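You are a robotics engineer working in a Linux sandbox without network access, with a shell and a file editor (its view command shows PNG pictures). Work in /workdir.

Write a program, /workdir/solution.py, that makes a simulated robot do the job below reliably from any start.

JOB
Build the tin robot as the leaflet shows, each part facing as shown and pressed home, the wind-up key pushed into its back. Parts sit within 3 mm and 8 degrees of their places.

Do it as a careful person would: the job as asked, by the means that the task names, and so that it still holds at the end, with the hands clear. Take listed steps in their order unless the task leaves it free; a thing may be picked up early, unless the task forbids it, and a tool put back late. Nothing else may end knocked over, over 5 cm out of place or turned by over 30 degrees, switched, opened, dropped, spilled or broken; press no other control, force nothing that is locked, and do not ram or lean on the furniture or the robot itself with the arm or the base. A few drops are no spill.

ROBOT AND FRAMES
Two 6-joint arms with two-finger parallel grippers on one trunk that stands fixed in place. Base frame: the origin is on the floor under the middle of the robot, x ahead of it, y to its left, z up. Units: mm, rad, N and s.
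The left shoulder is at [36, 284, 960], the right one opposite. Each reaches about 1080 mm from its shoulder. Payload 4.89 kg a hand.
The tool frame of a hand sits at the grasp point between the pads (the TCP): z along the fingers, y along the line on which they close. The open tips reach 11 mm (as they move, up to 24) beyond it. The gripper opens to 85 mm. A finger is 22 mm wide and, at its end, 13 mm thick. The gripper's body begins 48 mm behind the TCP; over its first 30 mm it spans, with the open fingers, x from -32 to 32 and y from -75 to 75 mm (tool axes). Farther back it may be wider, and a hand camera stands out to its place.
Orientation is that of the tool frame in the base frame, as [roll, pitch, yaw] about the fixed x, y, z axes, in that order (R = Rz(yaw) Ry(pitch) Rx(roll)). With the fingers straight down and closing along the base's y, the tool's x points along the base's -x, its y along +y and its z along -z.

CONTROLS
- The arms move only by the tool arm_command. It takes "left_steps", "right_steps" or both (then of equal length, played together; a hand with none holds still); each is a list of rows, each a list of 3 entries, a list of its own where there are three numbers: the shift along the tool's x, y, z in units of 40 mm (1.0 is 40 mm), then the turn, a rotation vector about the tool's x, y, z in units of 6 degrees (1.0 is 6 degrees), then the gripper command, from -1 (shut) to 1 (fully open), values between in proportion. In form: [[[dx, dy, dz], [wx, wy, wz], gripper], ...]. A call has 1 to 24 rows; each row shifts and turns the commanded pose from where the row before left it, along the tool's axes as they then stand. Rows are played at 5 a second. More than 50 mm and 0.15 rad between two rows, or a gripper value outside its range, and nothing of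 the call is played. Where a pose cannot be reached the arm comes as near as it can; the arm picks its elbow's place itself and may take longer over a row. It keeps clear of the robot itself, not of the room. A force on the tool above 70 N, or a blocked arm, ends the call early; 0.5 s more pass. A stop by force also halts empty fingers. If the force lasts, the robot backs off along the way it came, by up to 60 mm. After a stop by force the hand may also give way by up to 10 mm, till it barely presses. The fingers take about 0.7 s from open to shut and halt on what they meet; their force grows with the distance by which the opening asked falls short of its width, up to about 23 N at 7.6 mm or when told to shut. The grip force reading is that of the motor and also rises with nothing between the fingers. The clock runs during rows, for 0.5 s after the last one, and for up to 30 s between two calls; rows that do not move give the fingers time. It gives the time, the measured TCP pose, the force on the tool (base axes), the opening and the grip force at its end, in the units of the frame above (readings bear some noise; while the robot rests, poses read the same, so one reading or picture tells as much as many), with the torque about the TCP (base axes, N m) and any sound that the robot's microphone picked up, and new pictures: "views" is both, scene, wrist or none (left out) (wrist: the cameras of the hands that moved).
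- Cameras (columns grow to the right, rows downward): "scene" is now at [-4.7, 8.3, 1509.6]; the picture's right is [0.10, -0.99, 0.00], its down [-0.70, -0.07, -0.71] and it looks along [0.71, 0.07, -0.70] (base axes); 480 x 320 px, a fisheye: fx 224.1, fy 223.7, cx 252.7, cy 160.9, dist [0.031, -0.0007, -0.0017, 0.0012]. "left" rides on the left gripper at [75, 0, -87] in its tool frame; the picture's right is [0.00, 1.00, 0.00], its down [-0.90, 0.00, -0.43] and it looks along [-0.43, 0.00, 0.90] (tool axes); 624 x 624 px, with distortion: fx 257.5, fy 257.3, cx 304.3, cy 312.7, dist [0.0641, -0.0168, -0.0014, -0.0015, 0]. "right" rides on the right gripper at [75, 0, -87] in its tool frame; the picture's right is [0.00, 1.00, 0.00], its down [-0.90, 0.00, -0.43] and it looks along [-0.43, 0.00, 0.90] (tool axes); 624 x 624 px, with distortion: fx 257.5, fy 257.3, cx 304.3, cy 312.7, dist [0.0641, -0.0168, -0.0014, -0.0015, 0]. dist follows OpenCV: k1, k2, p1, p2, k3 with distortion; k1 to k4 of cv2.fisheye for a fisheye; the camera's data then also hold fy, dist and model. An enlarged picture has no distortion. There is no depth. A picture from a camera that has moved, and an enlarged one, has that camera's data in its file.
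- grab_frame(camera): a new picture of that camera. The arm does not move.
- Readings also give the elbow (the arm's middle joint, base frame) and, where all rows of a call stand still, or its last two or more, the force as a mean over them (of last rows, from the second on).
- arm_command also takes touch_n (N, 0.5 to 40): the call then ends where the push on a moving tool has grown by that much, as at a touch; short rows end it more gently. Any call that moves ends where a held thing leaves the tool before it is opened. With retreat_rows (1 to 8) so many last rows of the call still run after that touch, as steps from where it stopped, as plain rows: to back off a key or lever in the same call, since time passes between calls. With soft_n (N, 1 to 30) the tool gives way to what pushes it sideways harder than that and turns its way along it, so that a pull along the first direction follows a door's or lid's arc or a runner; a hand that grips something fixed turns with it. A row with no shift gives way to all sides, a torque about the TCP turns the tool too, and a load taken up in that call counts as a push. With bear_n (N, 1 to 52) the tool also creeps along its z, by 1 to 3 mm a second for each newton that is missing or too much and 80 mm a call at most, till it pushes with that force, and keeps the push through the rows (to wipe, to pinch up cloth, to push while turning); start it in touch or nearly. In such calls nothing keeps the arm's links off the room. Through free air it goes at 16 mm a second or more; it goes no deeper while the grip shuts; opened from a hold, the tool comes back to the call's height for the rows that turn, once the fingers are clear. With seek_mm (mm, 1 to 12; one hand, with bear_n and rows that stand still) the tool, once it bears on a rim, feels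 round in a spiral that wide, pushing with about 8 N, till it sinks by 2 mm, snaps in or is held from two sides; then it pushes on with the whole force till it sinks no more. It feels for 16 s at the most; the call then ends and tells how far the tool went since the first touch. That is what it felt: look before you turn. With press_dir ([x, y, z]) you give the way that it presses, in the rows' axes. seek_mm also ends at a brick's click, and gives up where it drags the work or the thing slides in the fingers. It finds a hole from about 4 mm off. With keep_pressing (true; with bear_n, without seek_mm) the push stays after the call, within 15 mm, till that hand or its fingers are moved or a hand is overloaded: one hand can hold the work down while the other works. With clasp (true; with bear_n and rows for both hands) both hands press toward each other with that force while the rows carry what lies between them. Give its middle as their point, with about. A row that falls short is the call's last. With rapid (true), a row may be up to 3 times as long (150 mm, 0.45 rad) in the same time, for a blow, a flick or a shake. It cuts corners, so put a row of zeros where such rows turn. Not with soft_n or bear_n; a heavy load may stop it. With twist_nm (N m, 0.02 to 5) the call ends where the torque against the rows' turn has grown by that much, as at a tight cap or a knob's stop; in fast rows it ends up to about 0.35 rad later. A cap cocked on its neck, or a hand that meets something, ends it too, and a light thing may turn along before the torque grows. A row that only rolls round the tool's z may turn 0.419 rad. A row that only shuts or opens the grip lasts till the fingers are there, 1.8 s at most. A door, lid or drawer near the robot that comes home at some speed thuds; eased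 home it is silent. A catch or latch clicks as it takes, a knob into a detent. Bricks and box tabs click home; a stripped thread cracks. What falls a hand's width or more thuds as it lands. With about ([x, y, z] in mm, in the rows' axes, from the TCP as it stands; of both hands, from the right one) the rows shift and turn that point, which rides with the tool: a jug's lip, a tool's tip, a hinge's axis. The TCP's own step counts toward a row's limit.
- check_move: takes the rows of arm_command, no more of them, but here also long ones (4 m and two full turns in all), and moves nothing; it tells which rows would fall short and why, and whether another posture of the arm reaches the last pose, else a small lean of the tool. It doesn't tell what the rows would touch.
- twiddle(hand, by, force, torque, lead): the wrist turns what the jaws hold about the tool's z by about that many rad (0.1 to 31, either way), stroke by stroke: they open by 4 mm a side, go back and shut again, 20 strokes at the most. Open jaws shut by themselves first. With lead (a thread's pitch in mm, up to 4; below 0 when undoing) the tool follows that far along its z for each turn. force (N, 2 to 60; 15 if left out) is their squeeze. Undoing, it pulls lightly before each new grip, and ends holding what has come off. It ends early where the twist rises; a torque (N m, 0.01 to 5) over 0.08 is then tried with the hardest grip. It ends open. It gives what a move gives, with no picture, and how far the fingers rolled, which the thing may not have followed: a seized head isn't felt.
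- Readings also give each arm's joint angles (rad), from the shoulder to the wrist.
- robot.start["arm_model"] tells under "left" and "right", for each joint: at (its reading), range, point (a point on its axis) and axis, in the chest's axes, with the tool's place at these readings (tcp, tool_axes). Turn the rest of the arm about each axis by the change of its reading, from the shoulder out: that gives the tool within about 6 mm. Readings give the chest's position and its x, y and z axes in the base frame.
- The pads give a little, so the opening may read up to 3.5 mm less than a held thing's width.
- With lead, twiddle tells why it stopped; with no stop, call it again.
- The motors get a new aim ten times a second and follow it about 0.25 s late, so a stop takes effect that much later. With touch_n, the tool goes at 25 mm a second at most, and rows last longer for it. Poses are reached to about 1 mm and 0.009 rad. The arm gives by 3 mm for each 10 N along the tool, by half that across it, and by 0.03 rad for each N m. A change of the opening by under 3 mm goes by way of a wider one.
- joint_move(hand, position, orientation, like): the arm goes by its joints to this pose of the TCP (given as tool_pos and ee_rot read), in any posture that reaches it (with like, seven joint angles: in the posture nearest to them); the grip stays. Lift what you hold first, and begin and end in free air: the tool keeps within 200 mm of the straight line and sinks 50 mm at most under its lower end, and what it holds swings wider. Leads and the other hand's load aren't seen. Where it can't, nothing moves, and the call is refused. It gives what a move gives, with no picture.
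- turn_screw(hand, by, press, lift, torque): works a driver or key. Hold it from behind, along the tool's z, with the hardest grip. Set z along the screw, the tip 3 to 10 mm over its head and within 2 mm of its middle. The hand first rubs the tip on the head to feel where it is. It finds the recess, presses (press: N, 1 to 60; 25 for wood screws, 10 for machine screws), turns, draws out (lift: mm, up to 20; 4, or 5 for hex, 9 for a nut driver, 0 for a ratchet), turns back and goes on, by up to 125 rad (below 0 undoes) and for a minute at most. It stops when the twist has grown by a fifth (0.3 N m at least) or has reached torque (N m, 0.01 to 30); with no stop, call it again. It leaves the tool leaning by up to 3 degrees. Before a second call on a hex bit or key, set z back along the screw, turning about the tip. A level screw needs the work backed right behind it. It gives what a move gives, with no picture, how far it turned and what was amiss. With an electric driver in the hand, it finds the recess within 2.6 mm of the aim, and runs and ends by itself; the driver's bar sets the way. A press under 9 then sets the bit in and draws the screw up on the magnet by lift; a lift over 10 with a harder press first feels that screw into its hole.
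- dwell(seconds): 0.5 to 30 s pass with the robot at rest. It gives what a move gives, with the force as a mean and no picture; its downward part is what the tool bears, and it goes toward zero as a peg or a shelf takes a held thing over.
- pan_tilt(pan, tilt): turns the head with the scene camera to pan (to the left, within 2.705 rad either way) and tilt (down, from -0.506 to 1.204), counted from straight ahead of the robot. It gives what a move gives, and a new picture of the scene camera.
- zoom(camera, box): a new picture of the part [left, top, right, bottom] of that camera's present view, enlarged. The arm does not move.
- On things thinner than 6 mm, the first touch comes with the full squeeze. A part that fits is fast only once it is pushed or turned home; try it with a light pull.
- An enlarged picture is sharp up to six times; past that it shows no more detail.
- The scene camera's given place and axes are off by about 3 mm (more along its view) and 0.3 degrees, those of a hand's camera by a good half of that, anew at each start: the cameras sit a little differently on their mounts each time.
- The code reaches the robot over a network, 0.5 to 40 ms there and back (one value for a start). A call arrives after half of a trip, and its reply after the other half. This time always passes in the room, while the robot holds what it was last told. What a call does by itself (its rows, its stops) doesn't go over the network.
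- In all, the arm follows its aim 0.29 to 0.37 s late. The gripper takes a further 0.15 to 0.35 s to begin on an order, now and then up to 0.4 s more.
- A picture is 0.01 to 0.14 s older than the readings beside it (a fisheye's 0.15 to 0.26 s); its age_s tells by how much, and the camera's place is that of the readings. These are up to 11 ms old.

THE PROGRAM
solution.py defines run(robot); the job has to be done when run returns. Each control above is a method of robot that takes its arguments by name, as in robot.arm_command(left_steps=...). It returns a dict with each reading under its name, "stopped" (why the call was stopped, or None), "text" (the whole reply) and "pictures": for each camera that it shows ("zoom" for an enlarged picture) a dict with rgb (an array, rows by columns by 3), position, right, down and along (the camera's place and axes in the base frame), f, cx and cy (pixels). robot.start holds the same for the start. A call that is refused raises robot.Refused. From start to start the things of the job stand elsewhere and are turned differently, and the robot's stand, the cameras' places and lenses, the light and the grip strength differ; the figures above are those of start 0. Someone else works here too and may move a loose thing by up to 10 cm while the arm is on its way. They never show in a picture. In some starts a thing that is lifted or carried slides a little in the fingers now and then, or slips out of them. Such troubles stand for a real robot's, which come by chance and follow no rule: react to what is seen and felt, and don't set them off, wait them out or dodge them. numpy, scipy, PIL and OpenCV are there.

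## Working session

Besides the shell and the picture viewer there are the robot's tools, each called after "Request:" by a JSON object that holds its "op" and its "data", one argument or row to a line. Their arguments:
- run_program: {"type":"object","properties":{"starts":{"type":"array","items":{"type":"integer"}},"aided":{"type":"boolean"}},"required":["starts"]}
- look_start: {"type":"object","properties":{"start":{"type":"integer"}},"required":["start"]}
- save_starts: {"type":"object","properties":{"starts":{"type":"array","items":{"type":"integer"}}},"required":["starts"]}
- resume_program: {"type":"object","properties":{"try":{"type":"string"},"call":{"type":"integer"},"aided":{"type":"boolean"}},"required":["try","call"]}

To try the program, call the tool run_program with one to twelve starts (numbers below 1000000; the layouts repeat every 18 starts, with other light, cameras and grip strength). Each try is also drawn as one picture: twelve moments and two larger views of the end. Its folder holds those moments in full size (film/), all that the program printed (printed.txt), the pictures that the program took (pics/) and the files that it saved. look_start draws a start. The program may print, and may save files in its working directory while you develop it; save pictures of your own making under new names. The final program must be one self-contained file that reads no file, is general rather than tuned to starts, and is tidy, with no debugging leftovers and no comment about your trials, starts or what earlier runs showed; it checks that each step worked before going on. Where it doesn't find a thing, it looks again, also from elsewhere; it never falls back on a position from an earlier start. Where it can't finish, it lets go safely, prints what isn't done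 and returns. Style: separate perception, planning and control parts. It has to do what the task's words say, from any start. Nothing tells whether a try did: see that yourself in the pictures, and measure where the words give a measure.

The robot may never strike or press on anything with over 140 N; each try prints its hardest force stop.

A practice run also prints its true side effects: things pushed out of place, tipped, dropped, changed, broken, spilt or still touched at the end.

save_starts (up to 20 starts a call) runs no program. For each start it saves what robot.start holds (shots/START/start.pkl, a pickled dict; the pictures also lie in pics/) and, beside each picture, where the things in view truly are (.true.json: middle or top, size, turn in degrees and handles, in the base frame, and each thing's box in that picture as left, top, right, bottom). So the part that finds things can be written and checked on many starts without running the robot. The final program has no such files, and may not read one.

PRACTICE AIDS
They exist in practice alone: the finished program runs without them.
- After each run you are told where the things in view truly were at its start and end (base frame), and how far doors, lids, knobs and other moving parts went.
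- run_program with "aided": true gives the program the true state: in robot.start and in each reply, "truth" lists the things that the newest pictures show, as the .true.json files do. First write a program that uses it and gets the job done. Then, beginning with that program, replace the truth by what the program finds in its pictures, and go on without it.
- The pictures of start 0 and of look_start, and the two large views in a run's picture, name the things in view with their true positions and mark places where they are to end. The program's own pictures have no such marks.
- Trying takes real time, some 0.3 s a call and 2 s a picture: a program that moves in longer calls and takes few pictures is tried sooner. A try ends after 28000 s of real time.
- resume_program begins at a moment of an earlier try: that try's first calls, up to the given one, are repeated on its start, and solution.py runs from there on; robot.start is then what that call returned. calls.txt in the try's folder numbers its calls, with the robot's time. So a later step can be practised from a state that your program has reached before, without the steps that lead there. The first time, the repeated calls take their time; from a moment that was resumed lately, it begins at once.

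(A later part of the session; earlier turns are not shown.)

```bash
cd /workdir; cat src/b_fit.py src/c_find.py
```

```text
# --------------------------------------------------------------- perception

CAMERA_IN_TOOL = shift(75, 0, -87.5) @ turn(y=-0.4457) @ turn(z=np.pi / 2)


def mounted(error):
    """The pose by which a camera is off, from its shift, turn and focal error."""
    return shift(*error[:3]) @ turn(*error[3:6])


def orientation(normals):
    """Which of 8 orientations each edge has."""
    return np.round(np.arctan2(normals[:, 1], normals[:, 0]) * 8 / np.pi).astype(int) % 8


class View:
    """An enlarged (pinhole) picture with the camera that took it."""

    def __init__(self, picture, camera, error, hands=()):
        self.rgb, self.camera, self.hands = picture['rgb'], camera, hands
        self.centre = np.array([picture['cx'], picture['cy']], float)
        self.given = shift(*picture['position'])
        axes = np.array([picture['right'], picture['down'], picture['along']]).T
        self.given[:3, :3] = Rotation.from_matrix(axes).as_matrix()
        self.given_focal = picture['f']
        self.smooth = cv2.GaussianBlur(self.rgb.astype(np.float32) / 255, (0, 0), 0.8)
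        self.correct(error)

    def correct(self, error):
        self.error = error
        self.pose = self.given @ mounted(error)
        self.eye = self.pose[:3, 3]
        self.focal = self.given_focal * (1 + error[6])

    def local(self, points):
        return (points - self.eye) @ self.pose[:3, :3]

    def project(self, points):
        local = self.local(points)
        return local[..., :2] / local[..., 2:].clip(1) * self.focal + self.centre

    def scale(self, point):
        """Pixels per mm at this point."""
        return self.focal / max(self.local(point)[2], 1)

    def inside(self, pixels, margin=3):
        return ((pixels >= margin) & (pixels < len(self.rgb) - margin)).all(-1)

    def onto(self, pixels, height=TABLE_Z):
        """Where the rays of these pixels meet a level plane."""
        flat = (np.asarray(pixels, float) - self.centre) / self.focal
        rays = np.concatenate([flat, np.ones_like(flat[..., :1])], -1) @ self.pose[:3, :3].T
        return self.eye + rays * (height - self.eye[2]) / np.minimum(rays[..., 2:], -1e-3)

    def unhidden(self, points, blockers):
        """Which points are in the picture and hidden neither by the fingers nor by a blocker."""
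        seen = self.inside(self.project(points))
        covers = [(b.shape, b.pose, -0.08) for b in blockers]
        covers += [(finger_shape(round(width), name == self.camera), tool, 0.8) for name, tool, width in self.hands]
        for shape, pose, grow in covers:
            back = inv(pose)
            if seen.any():
                seen[seen] = ~shape.hides(apply(back, points[seen]), apply(back, self.eye), grow)
        return seen

    def edge_distance(self):
        """For each of 8 orientations, how far (px) each pixel lies from an edge of about that orientation."""
        slopes = np.stack([cv2.Sobel(self.smooth, cv2.CV_32F, *axis) for axis in ((1, 0), (0, 1))])
        size = np.hypot(*slopes)
        across, down = np.take_along_axis(slopes, size.argmax(2)[None, ..., None], 3)[..., 0]
        faint = 1000 * max(3.2 * np.median(size.max(2)), 0.07)
        edges = cv2.Canny((1000 * across).astype(np.int16), (1000 * down).astype(np.int16), faint, 1.6 * faint, L2gradient=True)
        angle = np.arctan2(down, across)
        alike = [(edges > 0) & (np.abs(wrap(angle - k * np.pi / 8, np.pi)) < 0.4) for k in range(8)]
        return np.stack([cv2.distanceTransform((~mask).astype(np.uint8), cv2.DIST_L2, 3) for mask in alike])

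    def normals(self, points, direction):
        """The pixels of edge points, and the edges' normals in the picture."""
        pixels = self.project(points)
        tangent = self.project(points + 0.1 * direction) - pixels
        return pixels, np.c_[-tangent[:, 1], tangent[:, 0]] / (norm(tangent, axis=1)[:, None] + 1e-9)

    def edge_match(self, pixels, normals, tolerance):
        """From 0 to 1: how near these pixels lie to edges with these normals."""
        u, v = np.moveaxis((pixels + 0.5).clip(0, len(self.rgb) - 1).astype(int), -1, 0)
        return 1 / (1 + (self.edge_distance[orientation(normals), v, u] / max(tolerance, 1.0)) ** 4)

    def edge_profiles(self, pixels, normals, half):
        """Edge strength along each normal, from -half to half pixels."""
        steps = np.arange(-half - 1, half + 2)[:, None]
        sideways = np.c_[-normals[:, 1], normals[:, 0]]
        colour = 0
        for offset in (-2, 0, 2):
            line = ((pixels + offset * sideways)[:, None] + normals[:, None] * steps).astype(np.float32)
            colour = colour + cv2.remap(self.smooth, line, None, cv2.INTER_LINEAR, borderMode=cv2.BORDER_REPLICATE)
        return norm(colour[:, 2:] - colour[:, :-2], axis=2) / 3


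@functools.lru_cache(maxsize=None)
def finger_shape(width, own):
    """A hand as it hides things from its own camera or from another one."""
    blocks = hand_blocks(width)
    if own:
        blocks[:4] = [((-20, 20), (-24, 24), (-100, -48))]
    return Shape([('black', block(*b)) for b in blocks])


def visible_edges(things, view, blockers, gap):
    """Edge points of the things in the base frame, their directions and their weights."""
    found = [(np.zeros((0, 3)), np.zeros((0, 3)), np.zeros(0))]
    for thing in things:
        if not view.inside(view.project(thing.middle), -thing.shape.radius * view.scale(thing.middle)) or \
                view.local(thing.middle)[2] < thing.shape.radius:
            continue
        points, direction, weight = thing.shape.outline(apply(inv(thing.pose), view.eye), gap)
        points = apply(thing.pose, points)
        seen = view.unhidden(points, [t for t in {*things, *blockers} if t is not thing])
        weight = weight * np.where(points[:, 2] < TABLE_Z + 1, 0.3, 1.0)
        found.append((points[seen], direction[seen] @ thing.pose[:3, :3].T, weight[seen]))
    return [np.concatenate(column) for column in zip(*found)]


def edge_offsets(view, points, direction, reach):
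    """Pixels, normals, offsets (px) to the picture's edges within reach (px), and their strengths."""
    pixels, normals = view.normals(points, direction)
    half = int(3 * reach) + 2
    profile = view.edge_profiles(pixels, normals, half) ** 2
    peaks = (profile / (profile.max(1, keepdims=True) + 0.03 ** 2)) ** 2
    steps = np.arange(-half, half + 1)
    near = peaks * np.exp(-steps ** 2 / 2 / reach ** 2)
    offset = near @ steps / (near.sum(1) + 1e-9)
    peak = peaks * np.exp(-(steps - offset[:, None]) ** 2 / 2 / max(reach / 2, 1.2) ** 2)
    offset = peak @ steps / (peak.sum(1) + 1e-9)
    return pixels, normals, offset, near.sum(1) / (near.sum(1) + 0.3)


def edge_equations(view, points, direction, weight, reach_mm):
    """Edge offsets (mm), their weights, and their slopes by a point's shift and by the camera's error."""
    scale = view.scale(points.mean(0))
    reach = max(reach_mm * scale, 1.0)
    pixels, normals, offset, strength = edge_offsets(view, points, direction, reach)
    local = view.local(points)
    slope = np.c_[normals, -(normals * local[:, :2]).sum(1) / local[:, 2]] * view.focal / local[:, 2:] / scale
    by_camera = np.c_[-slope, -np.cross(local, slope), (normals * (pixels - view.centre)).sum(1) / scale]
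    weight = weight * strength / (1 + (offset / reach) ** 2)
    return offset / scale, weight, slope @ view.pose[:3, :3].T, by_camera


class Group:
    """Things that a fit moves as one, by about slack (shifts, then turns) along the axes of frame.

    After the fit, share is the part of their visible edges that the pictures confirm.
    """

    def __init__(self, things, slack, frame=None):
        self.things, self.slack = things, slack
        self.frame = shift(*things[0].pose[:3, 3]) if frame is None else frame
        self.share = self.length = 0.0


def seek(group, views, blockers=(), count=1500):
    """Move a group to the best match within 2.5 times its slack, by ever finer random trials."""
    blockers, frame, slack = {*blockers, *group.things}, group.frame, np.array(group.slack)
    gap = 1.5 if len(group.things) == 1 else 3.0
    edges = [(view, *visible_edges(group.things, view, blockers, gap)) for view in views]
    edges = [(view, points, view.normals(points, way)[1], weight) for view, points, way, weight in edges if len(points) > 5]
    if not edges:
        return
    lever = np.sqrt(np.mean([norm(e[1] - frame[:3, 3], axis=1).mean() ** 2 for e in edges])) + 5
    random = np.random.default_rng(0)
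    trials = np.vstack([np.zeros(6), random.normal(size=(2 * count, 6)).clip(-2.5, 2.5) * slack])
    for tolerance in (1.6, 0.9, 0.5, 0.35):
        turns = frame[:3, :3] @ Rotation.from_rotvec(trials[:, 3:]).as_matrix() @ frame[:3, :3].T
        origins = apply(frame, trials[:, :3])[:, None]
        score = sum(view.edge_match(view.project((points - frame[:3, 3]) @ turns.transpose(0, 2, 1) + origins),
                                    normals, tolerance * view.scale(points.mean(0))) @ weight
                    for view, points, normals, weight in edges) / sum(e[3].sum() for e in edges)
        best = trials[np.argsort(0.004 * np.square(trials / slack).sum(1) - score)[:count // 30]]
        spread = np.minimum(slack / 2, np.repeat((0.6 * tolerance, 0.6 * tolerance / lever), 3))
        trials = np.vstack([best, np.repeat(best, 29, 0) + random.normal(size=(29 * len(best), 6)) * spread])
    for thing in group.things:
        thing.pose = frame @ mounted(best[0]) @ inv(frame) @ thing.pose


def fit(groups, views, blockers=(), camera_slack=(1e-6,) * 7, reach=1.5, gap=1.0):
    """Move the groups, and correct the views' cameras, till the shapes lie on the pictures' edges."""
    cameras = sorted({view.camera for view in views})
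    blockers = {*blockers, *(thing for group in groups for thing in group.things)}
    stiffness = 1 / np.square(np.concatenate([g.slack for g in groups] + [camera_slack] * len(cameras)))
    own = np.arange(6 * len(groups)).reshape(-1, 6)
    lens = dict(zip(cameras, own.size + np.arange(7 * len(cameras)).reshape(-1, 7)))
    total = np.zeros(len(stiffness))
    for stage in (r for r in (4.0, 2.5, 1.5, 0.9, 0.5, 0.25) if r <= reach):
        edges = [(k, view, *visible_edges(g.things, view, blockers, gap)) for k, g in enumerate(groups) for view in views]
        moved = [np.eye(4)] * len(groups)
        for _ in range(3):
            matrix, pull, tally = np.diag(stiffness), -stiffness * total, np.zeros((len(groups), 2))
            for k, view, points, direction, weight in edges:
                if len(points) > 5:
                    points, frame = apply(moved[k], points), groups[k].frame
                    offset, used, slope, by_camera = edge_equations(view, points, direction, weight, stage)
                    rows = np.c_[slope @ frame[:3, :3], np.cross(points - frame[:3, 3], slope) @ frame[:3, :3], by_camera]
                    index, weighted = np.r_[own[k], lens[view.camera]], rows.T * used * gap / (0.5 + stage) ** 2
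                    matrix[np.ix_(index, index)] += weighted @ rows
                    pull[index] += weighted @ offset
                    tally[k] += used.sum() * gap, weight.sum() * gap
            step = np.linalg.solve(matrix, pull)
            total += step
            moved = [g.frame @ mounted(step[k]) @ inv(g.frame) @ m for g, k, m in zip(groups, own, moved)]
            for view in views:
                view.correct(view.error + step[lens[view.camera]])
        for group, move, (matched, length) in zip(groups, moved, tally):
            group.share, group.length = matched / max(length, 8.0), length
            for thing in group.things:
                thing.pose = move @ thing.pose


COLOURS = ('steel', 'cream', 'black', 'brass', 'yellow', 'orange', 'red', 'green', 'blue')
TWO_FACED = {'feet': 0, 'hip': 0, 'chest': 0, 'yoke': 0, 'head': 0, 'panel': -6.8}
# For parts that are much alike in front and behind: a coloured mark on one face, and the plain surface beside it.
BADGES = {
    'hip': (circle(3, -30.3, (0, 0, 10), 'y', -1), circle(3, -30.3, (24, 0, 10), 'y', -1)),
    'chest': (circle(5.7, 25.6, (0, 0, 30), 'y'), circle(11, 25.6, (0, 0, 30), 'y')),
    'yoke': (circle(1.5, -25.4, (0, 0, 26.3), 'y', -1), circle(1.5, -25.4, (22, 0, 26.3), 'y', -1)),
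    'head': (circle(5.5, -20.2, (11, 0, 22.5), 'y', -1), circle(9.5, -20.2, (11, 0, 22.5), 'y', -1)),
}
LEAFLET_SIZE, LEAFLET_LEAN = (420.0, 297.0), np.radians(29)


def ramp(value, low, high):
    return np.clip((value - low) / (high - low), 0, 1)


def pixel_grid(view, stride=1):
    steps = np.arange(0, len(view.rgb), stride)
    return np.stack(np.meshgrid(steps, steps), -1)


def tints(view):
    """Each pixel against the table's wood: red over green, green over blue, and brightness (logarithms)."""
    ground = view.onto(pixel_grid(view, 6))
    table = (ground[..., 0] > 620) & (ground[..., 0] < 960) & (np.abs(ground[..., 1]) < 540)
    wood = np.median(view.smooth[::6, ::6][table | (table.mean() < 0.2)], axis=0)
    level = np.log((view.smooth + 0.06 * wood) / (1.06 * wood))
    return level[..., 0] - level[..., 1], level[..., 1] - level[..., 2], level.max(2)


def colour_maps(view):
    """For each of the COLOURS, how well (0 to 255) each pixel agrees with it."""
    warm, gold, light = tints(view)
    green = ramp(-warm, 0.1, 0.22) * ramp(gold, -0.14, -0.04)
    blue = ramp(-gold, 0.12, 0.26) * ramp(-warm, 0.04, 0.14)
    ruddy, golden = ramp(warm, 0.14, 0.32), ramp(gold, 0.12, 0.35)
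    red = ruddy * ramp(warm - gold, -0.6, 0.0)
    orange = ramp(warm - 0.07 * gold, 0.16, 0.3) * golden
    grey = (1 - np.max([green, blue, ruddy, ramp(gold, 0.25, 0.5)], 0))
    unlike_wood = np.maximum(ramp(np.abs(light), 0.08, 0.25), ramp(-gold, 0.04, 0.1))
    pale = grey * (0.4 + 0.4 * unlike_wood) * ramp(light, -1.5, -0.8)
    black = grey * np.maximum(ramp(-light, 0.2, 0.7), 0.7 * ramp(-gold, 0.08, 0.16))
    brass = (1 - orange) * (1 - green) * np.maximum(ramp(gold, 0.05, 0.25), 0.5 * grey * unlike_wood)
    yellow = golden * (1 - orange) * ramp(warm, -0.02, 0.07)
    olive = 0.8 * ramp(gold, 0.12, 0.25) * ramp(-warm, -0.08, -0.02) * ramp(-light, 0.1, 0.35)
    return (255 * np.stack([pale, pale, black, brass, yellow, orange, red, np.maximum(green, olive), blue])).astype(np.uint8)


def skin_samples(shape, eye):
    """Visible skin points, their colour numbers, and weights that let small patches count too."""
    skin, colour, facing = shape.surface(eye)
    names, which, counts = np.unique(colour, return_inverse=True, return_counts=True)
    return skin, np.array([COLOURS.index(name) for name in names], int)[which], facing / np.sqrt(counts[which])


@functools.lru_cache(maxsize=None)
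def templates(kind, rest, elevation):
    """A part in one of its rests at many yaws, seen from +x: yaws, edge points and directions, skin points and colours."""
    def spread(weight, count):
        return np.searchsorted(np.cumsum(weight), (np.arange(count) + 0.5) * weight.sum() / count)

    @functools.lru_cache(maxsize=None)
    def aspect(sector):
        eye = shape.middle + apply(turn(z=-sector * np.pi / 10) @ turn(y=-elevation), (400, 0, 0)) @ lie[:3, :3]
        points, direction, weight = shape.outline(eye, 1.5)
        skin, colour, share = skin_samples(shape, eye)
        edge, spot = spread(weight, 48), spread(share, 20)
        return points[edge] - shape.middle, direction[edge], skin[spot] - shape.middle, colour[spot]

    shape, lie, rows = SHAPES[kind], rests(kind)[rest], []
    for yaw in [0.0] if Thing(kind, lie).spins else np.arange(0, 2 * np.pi, min(5 / shape.radius, 0.2)):
        *vectors, colour = aspect(round(yaw * 10 / np.pi) % 20)
        rows.append((yaw, *(v @ (turn(z=yaw) @ lie)[:3, :3].T for v in vectors), colour))
    return [np.array(column) for column in zip(*rows)]


def proposals(view, kinds, allowed, toppled=False, cell=48.0):
    """Parts (upright, or also toppled) that may lie in a view where allowed(points) holds, each with a rough score."""
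    def lookup(offsets, layer):
        return offsets.round().astype(np.int32) @ np.int32((1, span)) + np.int32(layer * span ** 2)

    size, pad = len(view.rgb), 200
    span = size + 2 * pad
    scale = view.focal / view.local(view.onto(pixel_grid(view)))[..., 2].astype(np.float32)
    near = (255 / (1 + (view.edge_distance / (2.2 * scale)) ** 4)).astype(np.uint8)
    maps = np.pad(np.concatenate([near, colour_maps(view)]), ((0, 0), (pad, pad), (pad, pad)), constant_values=64).ravel()
    warm, gold, light = tints(view)
    busy = cv2.blur((view.edge_distance.min(0) < 1).astype(np.float32), (25, 25)) > 0.06
    busy |= (np.hypot(warm, gold) > 0.2) | (light < -0.5)
    spots = view.onto(pixel_grid(view, 4)[busy[::4, ::4]], TABLE_Z + 10)
    cells, counts = np.unique(spots[allowed(spots), :2] // cell, axis=0, return_counts=True)
    steps = np.arange(0, cell, 3.0) - cell / 2
    grid = np.stack(np.meshgrid(steps, steps, [0]), -1).reshape(-1, 3)
    guises = [(kind, rest) for kind in kinds for rest in range(len(rests(kind)) if toppled else 1)]
    for (x, y), (kind, rest) in itertools.product((cells[counts > 3] + 0.5) * cell, guises):
        lying = Thing(kind, rests(kind)[rest])
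        centre = np.array([x, y, TABLE_Z + lying.middle[2]])
        places = centre + grid
        places = places[view.inside(view.project(places), 8) & allowed(places)]
        if not len(places):
            continue
        ray = view.eye - centre
        azimuth = np.arctan2(ray[1], ray[0])
        yaws, points, direction, skin, colour = templates(kind, rest, 0.35 * round(np.arcsin(ray[2] / norm(ray)) / 0.35))
        pose, origin = shift(*centre) @ turn(z=azimuth), view.project(centre)
        base = lookup(view.project(places) + pad, 0)
        tinted = lookup(view.project(apply(pose, skin)) - origin, 8 + colour)
        if maps.take(base[::3, None, None] + tinted[::3], mode='clip').mean(2).max() < 90:
            continue
        pixels, normals = view.normals(apply(pose, points).reshape(-1, 3), direction.reshape(-1, 3) @ pose[:3, :3].T)
        edged = lookup(pixels - origin, orientation(normals)).reshape(len(yaws), -1)
        rough = maps.take(base[:, None, None] + edged[:, ::4], mode='clip').sum(2, dtype=np.int16)
        i, j = np.unravel_index(np.argsort(rough, axis=None)[-250:], rough.shape)
        score = np.sqrt(np.prod([maps.take(base[i, None] + t[j], mode='clip').mean(1) for t in (edged, tinted)], 0)) / 255
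        k = score.argmax()
        if score[k] > 0.42:
            yield score[k], Thing(kind, shift(*places[i[k]]) @ turn(z=azimuth + yaws[j[k]]) @ shift(*-lying.middle) @ lying.pose)


def likeness(thing, views, blockers=()):
    """How well the pictures confirm a thing's edges and colours, from 0 to 1."""
    sums = np.zeros((2, 2))
    for view in views:
        if view.inside(view.project(thing.middle)):
            scale = view.scale(thing.middle)
            points, direction, weight = visible_edges([thing], view, blockers, 1.5)
            sums[0] += scale * view.edge_match(*view.normals(points, direction), 1.5 * scale) @ weight, scale * weight.sum()
            skin, colour, weight = skin_samples(thing.shape, apply(inv(thing.pose), view.eye))
            skin = apply(thing.pose, skin)
            seen = view.unhidden(skin, [t for t in blockers if t is not thing])
            u, v = view.project(skin[seen]).round().astype(int).T
            sums[1] += colour_maps(view)[colour[seen], v, u] / 255 @ weight[seen], weight[seen].sum()
    return float(np.sqrt(np.prod(sums[:, 0] / (sums[:, 1] + (5, 0.3)))))


def badge_evidence(thing, view, blockers):
    """Above zero if a picture shows a part's mark where its pose has it, below zero if the mark is not there."""
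    colours = []
    for points, _ in BADGES[thing.kind]:
        points = apply(thing.pose, points)
        u, v = view.project(points[view.unhidden(points, {thing, *blockers})]).round().astype(int).T
        if len(u) < len(points) / 2:
            return 0.0
        colours.append(np.log(np.median(view.smooth[v, u], axis=0) + 0.05))
    return norm(colours[0] - colours[1]) - 0.5


def crosswise_line(views, ahead, skew, length, evidence):
    """The stretch of this length on the table, running left to right, that has most evidence: its pose and score."""
    x, yaw, y = np.meshgrid(np.arange(*ahead, 3.0), np.arange(-skew, skew, 0.012), np.arange(-546, 547, 21.0), indexing='ij')
    points = np.stack([x - y * np.tan(yaw), y, np.full_like(x, TABLE_Z)], -1)
    score = np.zeros(x.shape)
    for view in views:
        seen = view.inside(view.project(points), 15)
        at = points[seen]
        edge = view.edge_match(*view.normals(at, np.array([0, 1.0, 0])), 4.0)
        before, behind = (view.project(at + step).round().astype(int).clip(0, len(view.rgb) - 1).T[::-1]
                          for step in ((-7, 0, 0), (6, 0, 0)))
        change = [tint[tuple(behind)] - tint[tuple(before)] for tint in tints(view)]
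        score[seen] = np.maximum(score[seen], edge * evidence(*change))
    score = uniform_filter1d(score, round(length / 21), mode='constant')
    best = np.unravel_index(score.argmax(), score.shape)
    return on_table(*points[best][:2], yaw[best]), score[best]


class Room:
    """The table's front edge and the leaflet that leans at its back, as wide views show them."""

    def __init__(self, views):
        edge, score = crosswise_line(views, (520, 720), 0.024, 900, lambda warm, gold, light: ramp(light, -0.1, 0.3))
        self.front = edge[0, 3] if score > 0.4 else min(view.onto(pixel_grid(view, 60))[..., 0].min() for view in views)
        self.leaflet, _ = crosswise_line(views, (880, 1160), 0.24, LEAFLET_SIZE[0], lambda warm, gold, light: ramp(-gold, 0.02, 0.12))
        half, height = LEAFLET_SIZE[0] / 2 + 20, LEAFLET_SIZE[1]
        board = Boxes.of([((-3, 120), (-half, half), (-60, height + 5))]).at(self.leaflet @ turn(y=LEAFLET_LEAN))
        self.boxes = Boxes.join([board, Boxes.of([((20, 220), (-half, half), (0, 30))]).at(self.leaflet)])

    def holds(self, points, margin=0.0):
        """Which points lie over the open table, by this margin."""
        local = apply(inv(self.leaflet), points)
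        covered = (local[..., 0] > -margin) & (np.abs(local[..., 1]) < LEAFLET_SIZE[0] / 2 + 10 + margin)
        return ~covered & (points[..., 0] > self.front + margin) & (points[..., 0] < 1200) & (np.abs(points[..., 1]) < 560 - margin)


def on_its_rest(thing, distance, angle):
    """A group in which a part only slides and turns on the table."""
    return Group([thing], (distance, distance, 0.01, 1e-4, 1e-4, 1e-4 if thing.spins else angle), shift(*thing.middle))


def turned_round(thing):
    """A trial copy of a part, turned by half a turn about the vertical."""
    centre = shift(*apply(thing.pose, (0, TWO_FACED.get(thing.kind, 0), thing.shape.middle[2])))
    return Thing(thing.kind, centre @ turn(z=np.pi) @ inv(centre) @ thing.pose)


def polish(thing, views, blockers):
    """Fit a part on the table to each of its best views alone; returns its likeness."""
    skin, found = apply(thing.pose, thing.shape.skin[::9]), []
    worth = {view: view.scale(thing.middle) * view.unhidden(skin, blockers).mean() ** 4 + 1e-6 for view in views}
    for view in sorted(views, key=worth.get)[-3:]:
        if worth[view] >= max(worth.values()) / 4:
            copy = Thing(thing.kind, thing.pose)
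            seek(on_its_rest(copy, 2.5, 0.06), [view], blockers, 240)
            found.append((likeness(copy, [view], blockers), worth[view], copy.pose))
    scores, weights, poses = zip(*found)
    thing.pose = poses[np.argmax(scores)]
    return np.average(scores, weights=weights)


def overlaps(thing, others):
    """Whether a part reaches well into one of the others."""
    def share_within(outer, inner):
        core = 0.4 * inner.shape.centre + 0.6 * inner.shape.skin[::9]
        return outer.shape.encloses(apply(inv(outer.pose) @ inner.pose, core)).mean()

    return any(norm(other.middle - thing.middle) < other.shape.radius + thing.shape.radius and
               max(share_within(thing, other), share_within(other, thing)) > 0.15 for other in others)


def lies_within(thing, allowed):
    """Whether most of a part is where allowed(points) holds."""
    return allowed(apply(thing.pose, thing.shape.skin[::9])).mean() > 0.7


def alike(thing, other):
    """Whether two trial parts are of one kind and in nearly one pose."""
    points = [(0, 0, 0), (0, 0, thing.shape.high[2])] if thing.kind in ROUND else thing.shape.skin[::9]
    return thing.kind == other.kind and np.abs(apply(thing.pose, points) - apply(other.pose, points)).max() < 5


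def find_parts(views, wanted, allowed, known=(), toppled=False):
    """Look for the wanted kinds (with repeats) beside the known things; returns finds with their likeness."""
    def priority(score, thing):
        return -score - 0.03 * np.log(thing.shape.radius / 10) - 0.02 * thing.upright

    wanted, found, polished = list(wanted), {}, []
    rough = [p for view in views for p in proposals(view, sorted(set(wanted)), allowed, toppled)]
    queue = [(priority(score + 0.05, thing), k, None, thing) for k, (score, thing) in enumerate(rough)]
    heapq.heapify(queue)
    while queue and wanted:
        _, k, score, thing = heapq.heappop(queue)
        if thing.kind not in wanted or overlaps(thing, [*found, *known]):
            continue
        if score is not None:
            found[thing] = score
            wanted.remove(thing.kind)
        elif not any(alike(thing, other) for other in polished):
            score = polish(thing, views, [*found, *known])
            if score > 0.4 and (thing.kind in TWO_FACED or not thing.upright):
                other = turned_round(thing)
                if (rival := polish(other, views, [*found, *known])) > score:
                    score, thing = rival, other
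            polished.append(thing)
            if score > 0.5 and lies_within(thing, allowed):
                heapq.heappush(queue, (priority(score, thing), k, score, thing))
    return found


def identify(views, kinds, allowed, known):
    """The part of these kinds that explains most in close pictures, resting or leaning, and how sure it is (0 to 1)."""
    def judge(group, prior):
        seek(group, views, known, 900)
        fit([group], views, known, reach=0.9)
        fit([group], views, known, reach=0.5)
        share, like = prior * group.share, likeness(group.things[0], views, known)
        return (share - 0.2) * group.length * like, group.things[0], share * like

    rough = sorted((p for view in views for p in proposals(view, kinds, allowed, True)), key=lambda p: -p[0])
    seeds = (seed for _, thing in rough if not overlaps(thing, known) for seed in (thing, turned_round(thing)))
    trials, verdicts = {}, [(0.0, None, 0.0)]
    for seed in itertools.islice((seed for seed in seeds if not any(alike(seed, other) for other in trials)), 40):
        seek(on_its_rest(seed, 3.5, 0.08), views, known, 300)
        if not any(alike(seed, other) for other in trials):
            trials[seed] = likeness(seed, views, known)
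    for thing in sorted(trials, key=trials.get)[-6:]:
        verdicts.append(judge(on_its_rest(thing, 1.5, 0.04), 1.0 if thing.upright else 0.95))
        leaning = Thing(thing.kind, thing.pose)
        verdict = judge(Group([leaning], (2.5, 2.5, 2.5, 0.2, 0.2, 0.2), shift(*leaning.middle)), 0.82)
        if thing.kind in ROUND:
            leaning.pose = leaning.pose @ turn(z=np.arctan2(-leaning.pose[2, 0], leaning.pose[2, 1]))
        lowest = apply(leaning.pose, leaning.shape.points)[:, 2].min()
        if abs(leaning.pose[2, :3] @ thing.pose[2, :3]) < 0.995 and lowest > TABLE_Z - 2:
            verdicts.append(verdict)
    return max(verdicts, key=lambda verdict: verdict[0])[1:]
```

```bash
cd /workdir; cat src/d_plan.py; sed -n 300,315p src/g_job.py
```

```text
# ----------------------------------------------------------------- planning

DOWN = np.diag([-1.0, 1.0, -1.0, 1.0])
MIRROR = np.diag([1.0, -1.0, 1.0, 1.0])
SHOULDER = np.array([60.0, 420.0, 960.0])
JOINT_RANGE = np.array([[-2.9, 2.9], [-1.6, 1.9], [0.2, 2.75], [-1.08, 4.7], [0.3, 2.84], [-2.98, 2.98]])


def tool_at(point, yaw=0.0, tilt=0.0):
    """A tool pose, fingers down. The camera looks toward yaw; tilt swings the fingers that way."""
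    return shift(*point) @ turn(z=yaw) @ turn(y=-tilt) @ DOWN


def viewpoint(target, yaw, elevation, distance):
    """The tool pose whose camera looks at the target, toward yaw and down by elevation."""
    tool = tool_at((0, 0, 0), yaw, np.pi / 2 - 0.4457 - elevation)
    return shift(*(target - apply(tool @ CAMERA_IN_TOOL, (0, 0, distance)))) @ tool


def solve_arm(hand, tool):
    """Joint angles (elbow up) and the boxes of wrist and forearm; None beyond reach."""
    if hand == 'right':
        tool = MIRROR @ tool @ MIRROR
    x, z = tool[:3, 0], tool[:3, 2]
    wrist = tool[:3, 3] - 242.1 * z - SHOULDER
    if np.hypot(*wrist[:2]) < 200:
        return None
    heading = np.arctan2(wrist[1], wrist[0]) + np.arcsin(134 / np.hypot(*wrist[:2]))
    out, side = np.array([[np.cos(heading), np.sin(heading), 0], [-np.sin(heading), np.cos(heading), 0]])
    axis = np.array([-z[2] * side[1], z[2] * side[0], z[0] * side[1] - z[1] * side[0]])
    bend = np.arctan2(norm(axis), -z @ side)
    axis /= norm(axis) + 1e-9
    knuckle = wrist - 100 * axis
    cosine = ((knuckle @ out) ** 2 + knuckle[2] ** 2 - 425 ** 2 - 392 ** 2) / (2 * 425 * 392)
    if abs(cosine) > 1:
        return None
    elbow = np.arccos(cosine)
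    lift = np.arctan2(knuckle @ out, knuckle[2]) - np.arctan2(392 * np.sin(elbow), 425 + 392 * cosine)
    roll = np.arctan2(-tool[:3, 1] @ axis, -x @ axis)
    joints = np.array([-heading, lift, elbow, lift + elbow + np.arctan2(axis[2], axis @ out), bend, roll])
    if (joints < JOINT_RANGE[:, 0]).any() or (joints > JOINT_RANGE[:, 1]).any():
        return None
    forearm = np.sin(lift + elbow) * out + (0, 0, np.cos(lift + elbow))
    across = np.cos(lift + elbow) * out - (0, 0, np.sin(lift + elbow))
    third = axis[2] * out - (0, 0, axis @ out)
    centres = SHOULDER + np.array([wrist - 55 * axis, knuckle + 60 * side, knuckle + 127 * side - 196 * forearm])
    axes = np.array([[axis, side, third], [axis, side, third], [forearm, side, across]])
    halves = np.array([[100, 41, 41], [42, 125, 42], [235, 50, 50]], float)
    flip = (1, -1, 1) if hand == 'right' else 1
    return joints, Boxes(centres * flip, axes * flip, halves)


class Boxes:
    """Oriented boxes: centres, axes (as rows) and half sizes."""

    def __init__(self, centres, axes, halves):
        self.centres, self.axes, self.halves = centres, axes, halves

    @classmethod
    def of(cls, blocks):
        spans = np.sort(np.array(blocks, float).reshape(-1, 3, 2), axis=2)
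        return cls(spans.mean(2), np.tile(np.eye(3), (len(spans), 1, 1)), np.diff(spans)[..., 0] / 2)

    @classmethod
    def join(cls, groups):
        groups = [cls.of([]), *groups]
        return cls(*(np.concatenate([getattr(g, name) for g in groups]) for name in ('centres', 'axes', 'halves')))

    def at(self, pose):
        return Boxes(apply(pose, self.centres), self.axes @ pose[:3, :3].T, self.halves)

    def gap(self, other, enough=40.0):
        """The clearance to other boxes by separating axes, up to enough."""
        own = np.einsum('nk,nkj->nj', self.halves, np.abs(self.axes))
        theirs = np.einsum('nk,nkj->nj', other.halves, np.abs(other.axes))
        apart = other.centres - self.centres[:, None]
        i, j = np.nonzero((np.abs(apart) - own[:, None] - theirs).max(2) < enough)
        if not len(i):
            return enough
        a, b = self.axes[i], other.axes[j]
        crossed = np.cross(a[:, :, None], b[:, None]).reshape(-1, 9, 3)
        size = norm(crossed, axis=2, keepdims=True)
        ways = np.concatenate([a, b, np.where(size > 0.05, crossed / (size + 1e-9), a[:, :1])], 1)
        gaps = np.abs(np.einsum('nwj,nj->nw', ways, apart[i, j]))
        gaps -= np.einsum('nwk,nk->nw', np.abs(ways @ a.transpose(0, 2, 1)), self.halves[i])
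        gaps -= np.einsum('nwk,nk->nw', np.abs(ways @ b.transpose(0, 2, 1)), other.halves[j])
        return min(enough, gaps.max(1).min())


def rough_boxes(kind):
    """A few boxes around a part, in its own frame."""
    shape = SHAPES[kind]
    groups = {'feet': [(0, 3), (1,), (4,), (2,), (5,)], 'yoke': [(0,), (1,), (5, 8), (6, 9)], 'arm': [(0,), range(1, 10)],
              'key': [(0,), (1,), (2, 3)], 'chest': [(1, 5), (0, 4, 8)], 'head': [(0, 3, 4, 7), (1, 2, 6)],
              'aerial': [(0,), (1, 2)], 'hip': [(0, 1), (2, 4)]}.get(kind, [range(len(shape.solids))])
    clouds = [np.vstack([shape.solids[k][1] for k in group]) for group in groups]
    return Boxes.of([np.c_[cloud.min(0), cloud.max(0)] for cloud in clouds])


PART_BOXES = {kind: rough_boxes(kind) for kind in SHAPES}
TABLE_BOX = Boxes.of([((400, 1600), (-1500, 1500), (TABLE_Z - 300, TABLE_Z))])


def boxes_of(things):
    return Boxes.join([PART_BOXES[thing.kind].at(thing.pose) for thing in things])


def lean_and_yaw(tool):
    """A tool's orientation as a turn about the vertical followed by a lean."""
    z = tool[:3, 2]
    lean = np.array([z[1], -z[0], 0]) * np.arccos(np.clip(-z[2], -1, 1)) / (np.hypot(z[0], z[1]) + 1e-9)
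    return lean, yaw_of(turn(*-lean) @ tool @ DOWN)


def between(start, end, step=45.0, angle=0.14, laps=0):
    """Poses on the straight way from start (left out) to end; laps adds full turns of yaw."""
    (lean_a, yaw_a), (lean_b, yaw_b) = lean_and_yaw(start), lean_and_yaw(end)
    spin = wrap(yaw_b - yaw_a) + 2 * np.pi * laps
    way = end[:3, 3] - start[:3, 3]
    count = int(max(norm(way) / step, np.hypot(spin, norm(lean_b - lean_a)) * 1.05 / angle)) + 1
    return [shift(*start[:3, 3] + s * way) @ turn(*lean_a + s * (lean_b - lean_a)) @ turn(z=yaw_a + s * spin) @ DOWN
            for s in np.arange(1, count + 1) / count]


def detours(hand, start, end):
    """Lists of stops between start and end, the plainest first: none, over the top, or by way of open air."""
    def raised(tool, height):
        """The pose lifted to a height, and drawn in toward the shoulder as far as the reach asks."""
        inward = (SHOULDER * (1, sign, 1) - tool[:3, 3]) * (1, 1, 0)
        poses = [shift(*inward * share + (0, 0, max(height - tool[2, 3], 0))) @ tool for share in np.arange(0, 0.3, 0.02)]
        return next((pose for pose in poses if solve_arm(hand, pose)), poses[0])

    sign = 1 if hand == 'left' else -1
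    yield []
    for z in (860, 900, 950, 1000, 1050, 1100):
        yield [raised(start, z), raised(end, z)]
    for z, (x, y) in itertools.product((900, 1000, 1060), ((640, 300), (560, 120), (760, 330), (520, 0))):
        yield [raised(start, z), tool_at((x, sign * y, z + 30)), raised(end, z)]


def path_through(hand, corners, pace):
    """Poses so many mm apart along the corners, turning the way that the wrist's travel allows."""
    path = []
    for a, b in zip(corners, corners[1:]):
        if np.abs(a - b).max() > 1e-3:
            solved, laps = [solve_arm(hand, pose) for pose in (a, b)], 0
            if all(solved):
                roll = (solved[1][0][5] - solved[0][0][5]) * (1 if hand == 'left' else -1)
                laps = round((roll - wrap(lean_and_yaw(b)[1] - lean_and_yaw(a)[1])) / (2 * np.pi))
            path += between(a, b, pace, laps=laps)
    return path or corners[-1:]


def clearance(hand, tool, carried, obstacles, enough=40.0):
    """Least gap of the arm and of what it carries (boxes in the tool frame); None beyond reach."""
    solved = solve_arm(hand, tool)
    return solved and Boxes.join([solved[1], carried.at(tool)]).gap(obstacles, enough)


def find_route(hand, start, end, carried, obstacles, pace, lanes):
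    """A path, by one of the lanes if it can, on which the arm keeps a margin, or as much as it has near the ends."""
    ends = [(pose[:3, 3], clearance(hand, pose, carried, obstacles) or 0.0) for pose in (start, end)]
    ways = (itertools.product((11,), lanes), itertools.product((16, 10), detours(hand, start, end)))
    for margin, stops in itertools.chain(*ways):
        path, roll, before = path_through(hand, [start, *stops, end], pace), None, start
        for pose in path:
            solved = solve_arm(hand, pose)
            if not solved or (roll is not None and abs(solved[0][5] - roll) > 1):
                break
            roll = solved[0][5]
            tests = between(before, pose, step=18.0, angle=0.16)
            needs = [min(margin, *(gap - 1 + 0.03 * norm(t[:3, 3] - p) for p, gap in ends)) for t in tests]
            if solved[1].gap(obstacles) < needs[-1] or \
                    any(carried.at(t).gap(obstacles, margin) < need for t, need in zip(tests, needs)):
                break
            before = pose
        else:
            return path
    return None
        self.go(hand, LIFT @ thing.pose @ grasp.grip)
        self.sight(hand, thing)
        tool = thing.pose @ grasp.grip
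        if hand.glide((shift(z=LIFT[2, 3] - 8) @ tool, 12), (tool, 5), touch_n=6):
            raise Trouble(f'something is in the way of the {thing.kind}')
        hand.settle(tool, 0.8)
        self.world.loose.remove(thing)
        for width in (grasp.width - 10, 0) if grasp.width > 30 else (0,):
            hand.fingers(width)
            if not -3.5 < hand.width - grasp.width < 2.5:
                hand.fingers(grasp.opening)
                self.world.misses.append(grasp.grip)
                raise Trouble(f'the fingers did not find the {thing.kind}')
        missed = (inv(hand.tool) @ tool)[:3, 3]
        hand.load, hand.grasp, hand.hold = thing, grasp, shift(missed[0], 0, missed[2]) @ inv(grasp.grip)
        return hand
```

```bash
cd /workdir; sed -n 7p runs/032_start12/trace.txt | tr ';' '\n' | grep leg; sed -n 136,141p runs/032_start12/calls.txt | cut -c1-250; for s in 10 11 12 13; do echo == $s; grep -h "insert False\|short \[[2-9]\|short \[None\|stopped" runs/032_start$s/trace.txt | grep -v "touch_n" | cut -c1-160; done; awk 'length>120' dev/core.py | wc -l
```

```text
 leg 662.2,184.2,-166
 leg 920.4,-56.2,-150 
136 295.9 s arm_command
137 295.9 s zoom
138 300.1 s arm_command
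139 301.7 s arm_command
140 303.6 s arm_command
141 305.1 s arm_command
== 10
== 11
[217 c101]    > l {} [-0.1  0.3  0.5] w 0.0 z 889.0 stopped in row 24 (left hand): the held thing left 
[413 c185]    > l {} [-0.1 -0.2  0. ] w 0.0 z 844.2 stopped in row 10 (left hand): the held thing left 
[765 c356]    > l {} [ 0.5  0.  -0.3] w 0.2 z 1000.7 heard: thud | stopped in row 19 (left hand): the held thing left 
== 12
== 13
[289 c133]    > l {} [ 1.6  0.3 -2.1] w 0.0 z 886.9 heard: thud | stopped in row 24 (left hand): the held thing left 
[375 c163]    > l {} [-1.3 -0.4 -0.3] w 0.1 z 875.5 heard: thud | stopped in row 17 (left hand): the held thing left 
[526 c224]    > r {} [ 0.7 -2.   0. ] w 0.0 z 884.8 stopped in row 21 (right hand): the held thing lef 
[940 c398]    > r {} [ 0.3 -0.3 -0.4] w 0.1 z 927.3 heard: thud | stopped in row 10 (right hand): the held thing lef 
[1022 c428]    > r {} [-0.3 -0.5 -0.5] w 0.0 z 864.4 stopped in row 7 (right hand): the held thing left 
39
```

```bash
cd /workdir; cat dev/ed.py; for f in src/*.py; do awk -v f=$f 'length>120 {print f":"FNR": "$0}' $f; done
```

```text
def sub(f,*pairs):
    p='/workdir/src/'+f; s=open(p).read()
    for a,b in zip(pairs[::2],pairs[1::2]):
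        assert s.count(a)==1,(s.count(a),a)
        s=s.replace(a,b)
    open(p,'w').write(s)
src/a_shapes.py:322:     rocking = lathe([(np.sin(angle), -np.cos(angle)) for angle in (0.18, 0.4)[:1 + firm]], sides=12)[slice(3, None, 6) if kind in ROUND else slice(None)]
src/b_fit.py:75:         edges = cv2.Canny((1000 * across).astype(np.int16), (1000 * down).astype(np.int16), faint, 1.6 * faint, L2gradient=True)
src/b_fit.py:169:     edges = [(view, points, view.normals(points, way)[1], weight) for view, points, way, weight in edges if len(points) > 5]
src/b_fit.py:197:         edges = [(k, view, *visible_edges(g.things, view, blockers, gap)) for k, g in enumerate(groups) for view in views]
src/b_fit.py:205:                     rows = np.c_[slope @ frame[:3, :3], np.cross(points - frame[:3, 3], slope) @ frame[:3, :3], by_camera]
src/c_find.py:50:     return (255 * np.stack([pale, pale, black, brass, yellow, orange, red, np.maximum(green, olive), blue])).astype(np.uint8)
src/c_find.py:62:     """A part in one of its rests at many yaws, seen from +x: yaws, edge points and directions, skin points and colours."""
src/c_find.py:90:     maps = np.pad(np.concatenate([near, colour_maps(view)]), ((0, 0), (pad, pad), (pad, pad)), constant_values=64).ravel()
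src/c_find.py:108:         yaws, points, direction, skin, colour = templates(kind, rest, 0.35 * round(np.arcsin(ray[2] / norm(ray)) / 0.35))
src/c_find.py:118:         score = np.sqrt(np.prod([maps.take(base[i, None] + t[j], mode='clip').mean(1) for t in (edged, tinted)], 0)) / 255
src/c_find.py:121:             yield score[k], Thing(kind, shift(*places[i[k]]) @ turn(z=azimuth + yaws[j[k]]) @ shift(*-lying.middle) @ lying.pose)
src/c_find.py:131:             sums[0] += scale * view.edge_match(*view.normals(points, direction), 1.5 * scale) @ weight, scale * weight.sum()
src/c_find.py:154:     x, yaw, y = np.meshgrid(np.arange(*ahead, 3.0), np.arange(-skew, skew, 0.012), np.arange(-546, 547, 21.0), indexing='ij')
src/c_find.py:176:         self.leaflet, _ = crosswise_line(views, (880, 1160), 0.24, LEAFLET_SIZE[0], lambda warm, gold, light: ramp(-gold, 0.02, 0.12))
src/c_find.py:185:         return ~covered & (points[..., 0] > self.front + margin) & (points[..., 0] < 1200) & (np.abs(points[..., 1]) < 560 - margin)
src/d_plan.py:95:     groups = {'feet': [(0, 3), (1,), (4,), (2,), (5,)], 'yoke': [(0,), (1,), (5, 8), (6, 9)], 'arm': [(0,), range(1, 10)],
src/d_plan.py:132:         poses = [shift(*inward * share + (0, 0, max(height - tool[2, 3], 0))) @ tool for share in np.arange(0, 0.3, 0.02)]
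src/e_grasp.py:49:     return turn(**{axis: angle}) @ turn(x=np.pi / 2 * (axis == 'z')) @ tool_at((0, 0, 0), flip + np.pi / 2 * (axis == 'x'))
src/e_grasp.py:61:     """Where pads from one direction hold a part squarely: their frame, and each pinch's cost, fingertip place and width."""
src/e_grasp.py:103:     """Firm rests nearer to upright that one grip can bring a part to; failing those, poses from which it tips that way."""
src/e_grasp.py:146:                 yield cost + strain(hand, pose @ grip) + 20 / room + (10 - play) / 2, Grasp(hand, pose, grip, width, opening)
src/e_grasp.py:190:         for cost, grasp in grasps(thing, fitting_grips(thing.kind) if thing.upright else (), self.obstacles(thing.origin, toy)):
src/e_grasp.py:206:             return ramp(-distances, -125, -75).sum() + abs(site[1, 3]) / 70 + max(self.room.front + 130 - site[0, 3], 0) / 30
src/e_grasp.py:214:             boxes_of([thing]).gap(yard) < 0 or norm((thing.middle - self.stand[:3, 3])[:2]) < 170 and not self.ready(thing))]
src/e_grasp.py:228:             placed = [Thing(thing.kind, on_table(*spot[:2], yaw) @ shift(*-lying.middle[:2]) @ rest, thing) for yaw in YAWS]
src/e_grasp.py:229:             poses = [t.pose for t in placed if boxes_of([t]).gap(others, 80) > (34 if lying.resting else 60) and useful(t)]
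src/e_grasp.py:274:                 start, end = (tool_at(tip, yaw, tilt) @ shift(z=-fingertip(0)) for tip in tips + (0, 0, 11 * np.sin(tilt)))
src/e_grasp.py:275:                 if access(hand, start, 0, Boxes.join([others, boxes_of([thing])])) > 5 and access(hand, end, 0, others) > 3:
src/f_control.py:64:             rows.append([(step[:3, 3] / 40).tolist(), (rotvec(step) / np.radians(6)).tolist(), 2 * self.asked / OPEN - 1])
src/f_control.py:78:         """Go straight along legs, each a pose and the mm a row; a compliant call lands more exactly than a plain one."""
src/f_control.py:118:         u, v = np.clip(bent * self.lens['f'] + (self.lens['cx'], self.lens['cy']), half, size - half).astype(int).tolist()
src/f_control.py:121:         self.offset = self.offset + (reply['pictures']['zoom']['position'] - (self.tool @ CAMERA_IN_TOOL)[:3, 3]) / self.looks
src/g_job.py:145:         fit([on_its_rest(thing, 5, 0.1) for thing in self.world.loose], views, camera_slack=CAMERA_SLACK, reach=4.0, gap=2.0)
src/g_job.py:154:             return sorted((pose for pose in poses if self.can_stand(hand, pose)), key=lambda p: solve_arm(hand.name, p)[0][5])
src/g_job.py:252:         views = [each.look(point, max(60, norm(load.middle - point) + load.shape.radius + 8)) for each in (hand, hand.other)]
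src/g_job.py:424:             options = [(cost, thing, grasp) for thing in parts for cost, grasp in self.world.fitting_grasps(thing, step)]
src/g_job.py:465:         """Push the load in from the side, looking after each stage, as the toy may slide; returns whether it is home."""
src/g_job.py:516:         """See that the toy's newest part is home, pushing it if need be; returns whether it is, or None if it is not seen."""
src/g_job.py:589:             for action, hand in itertools.product((self.set_free, self.park), self.hands.values() if self.world else ()):
```

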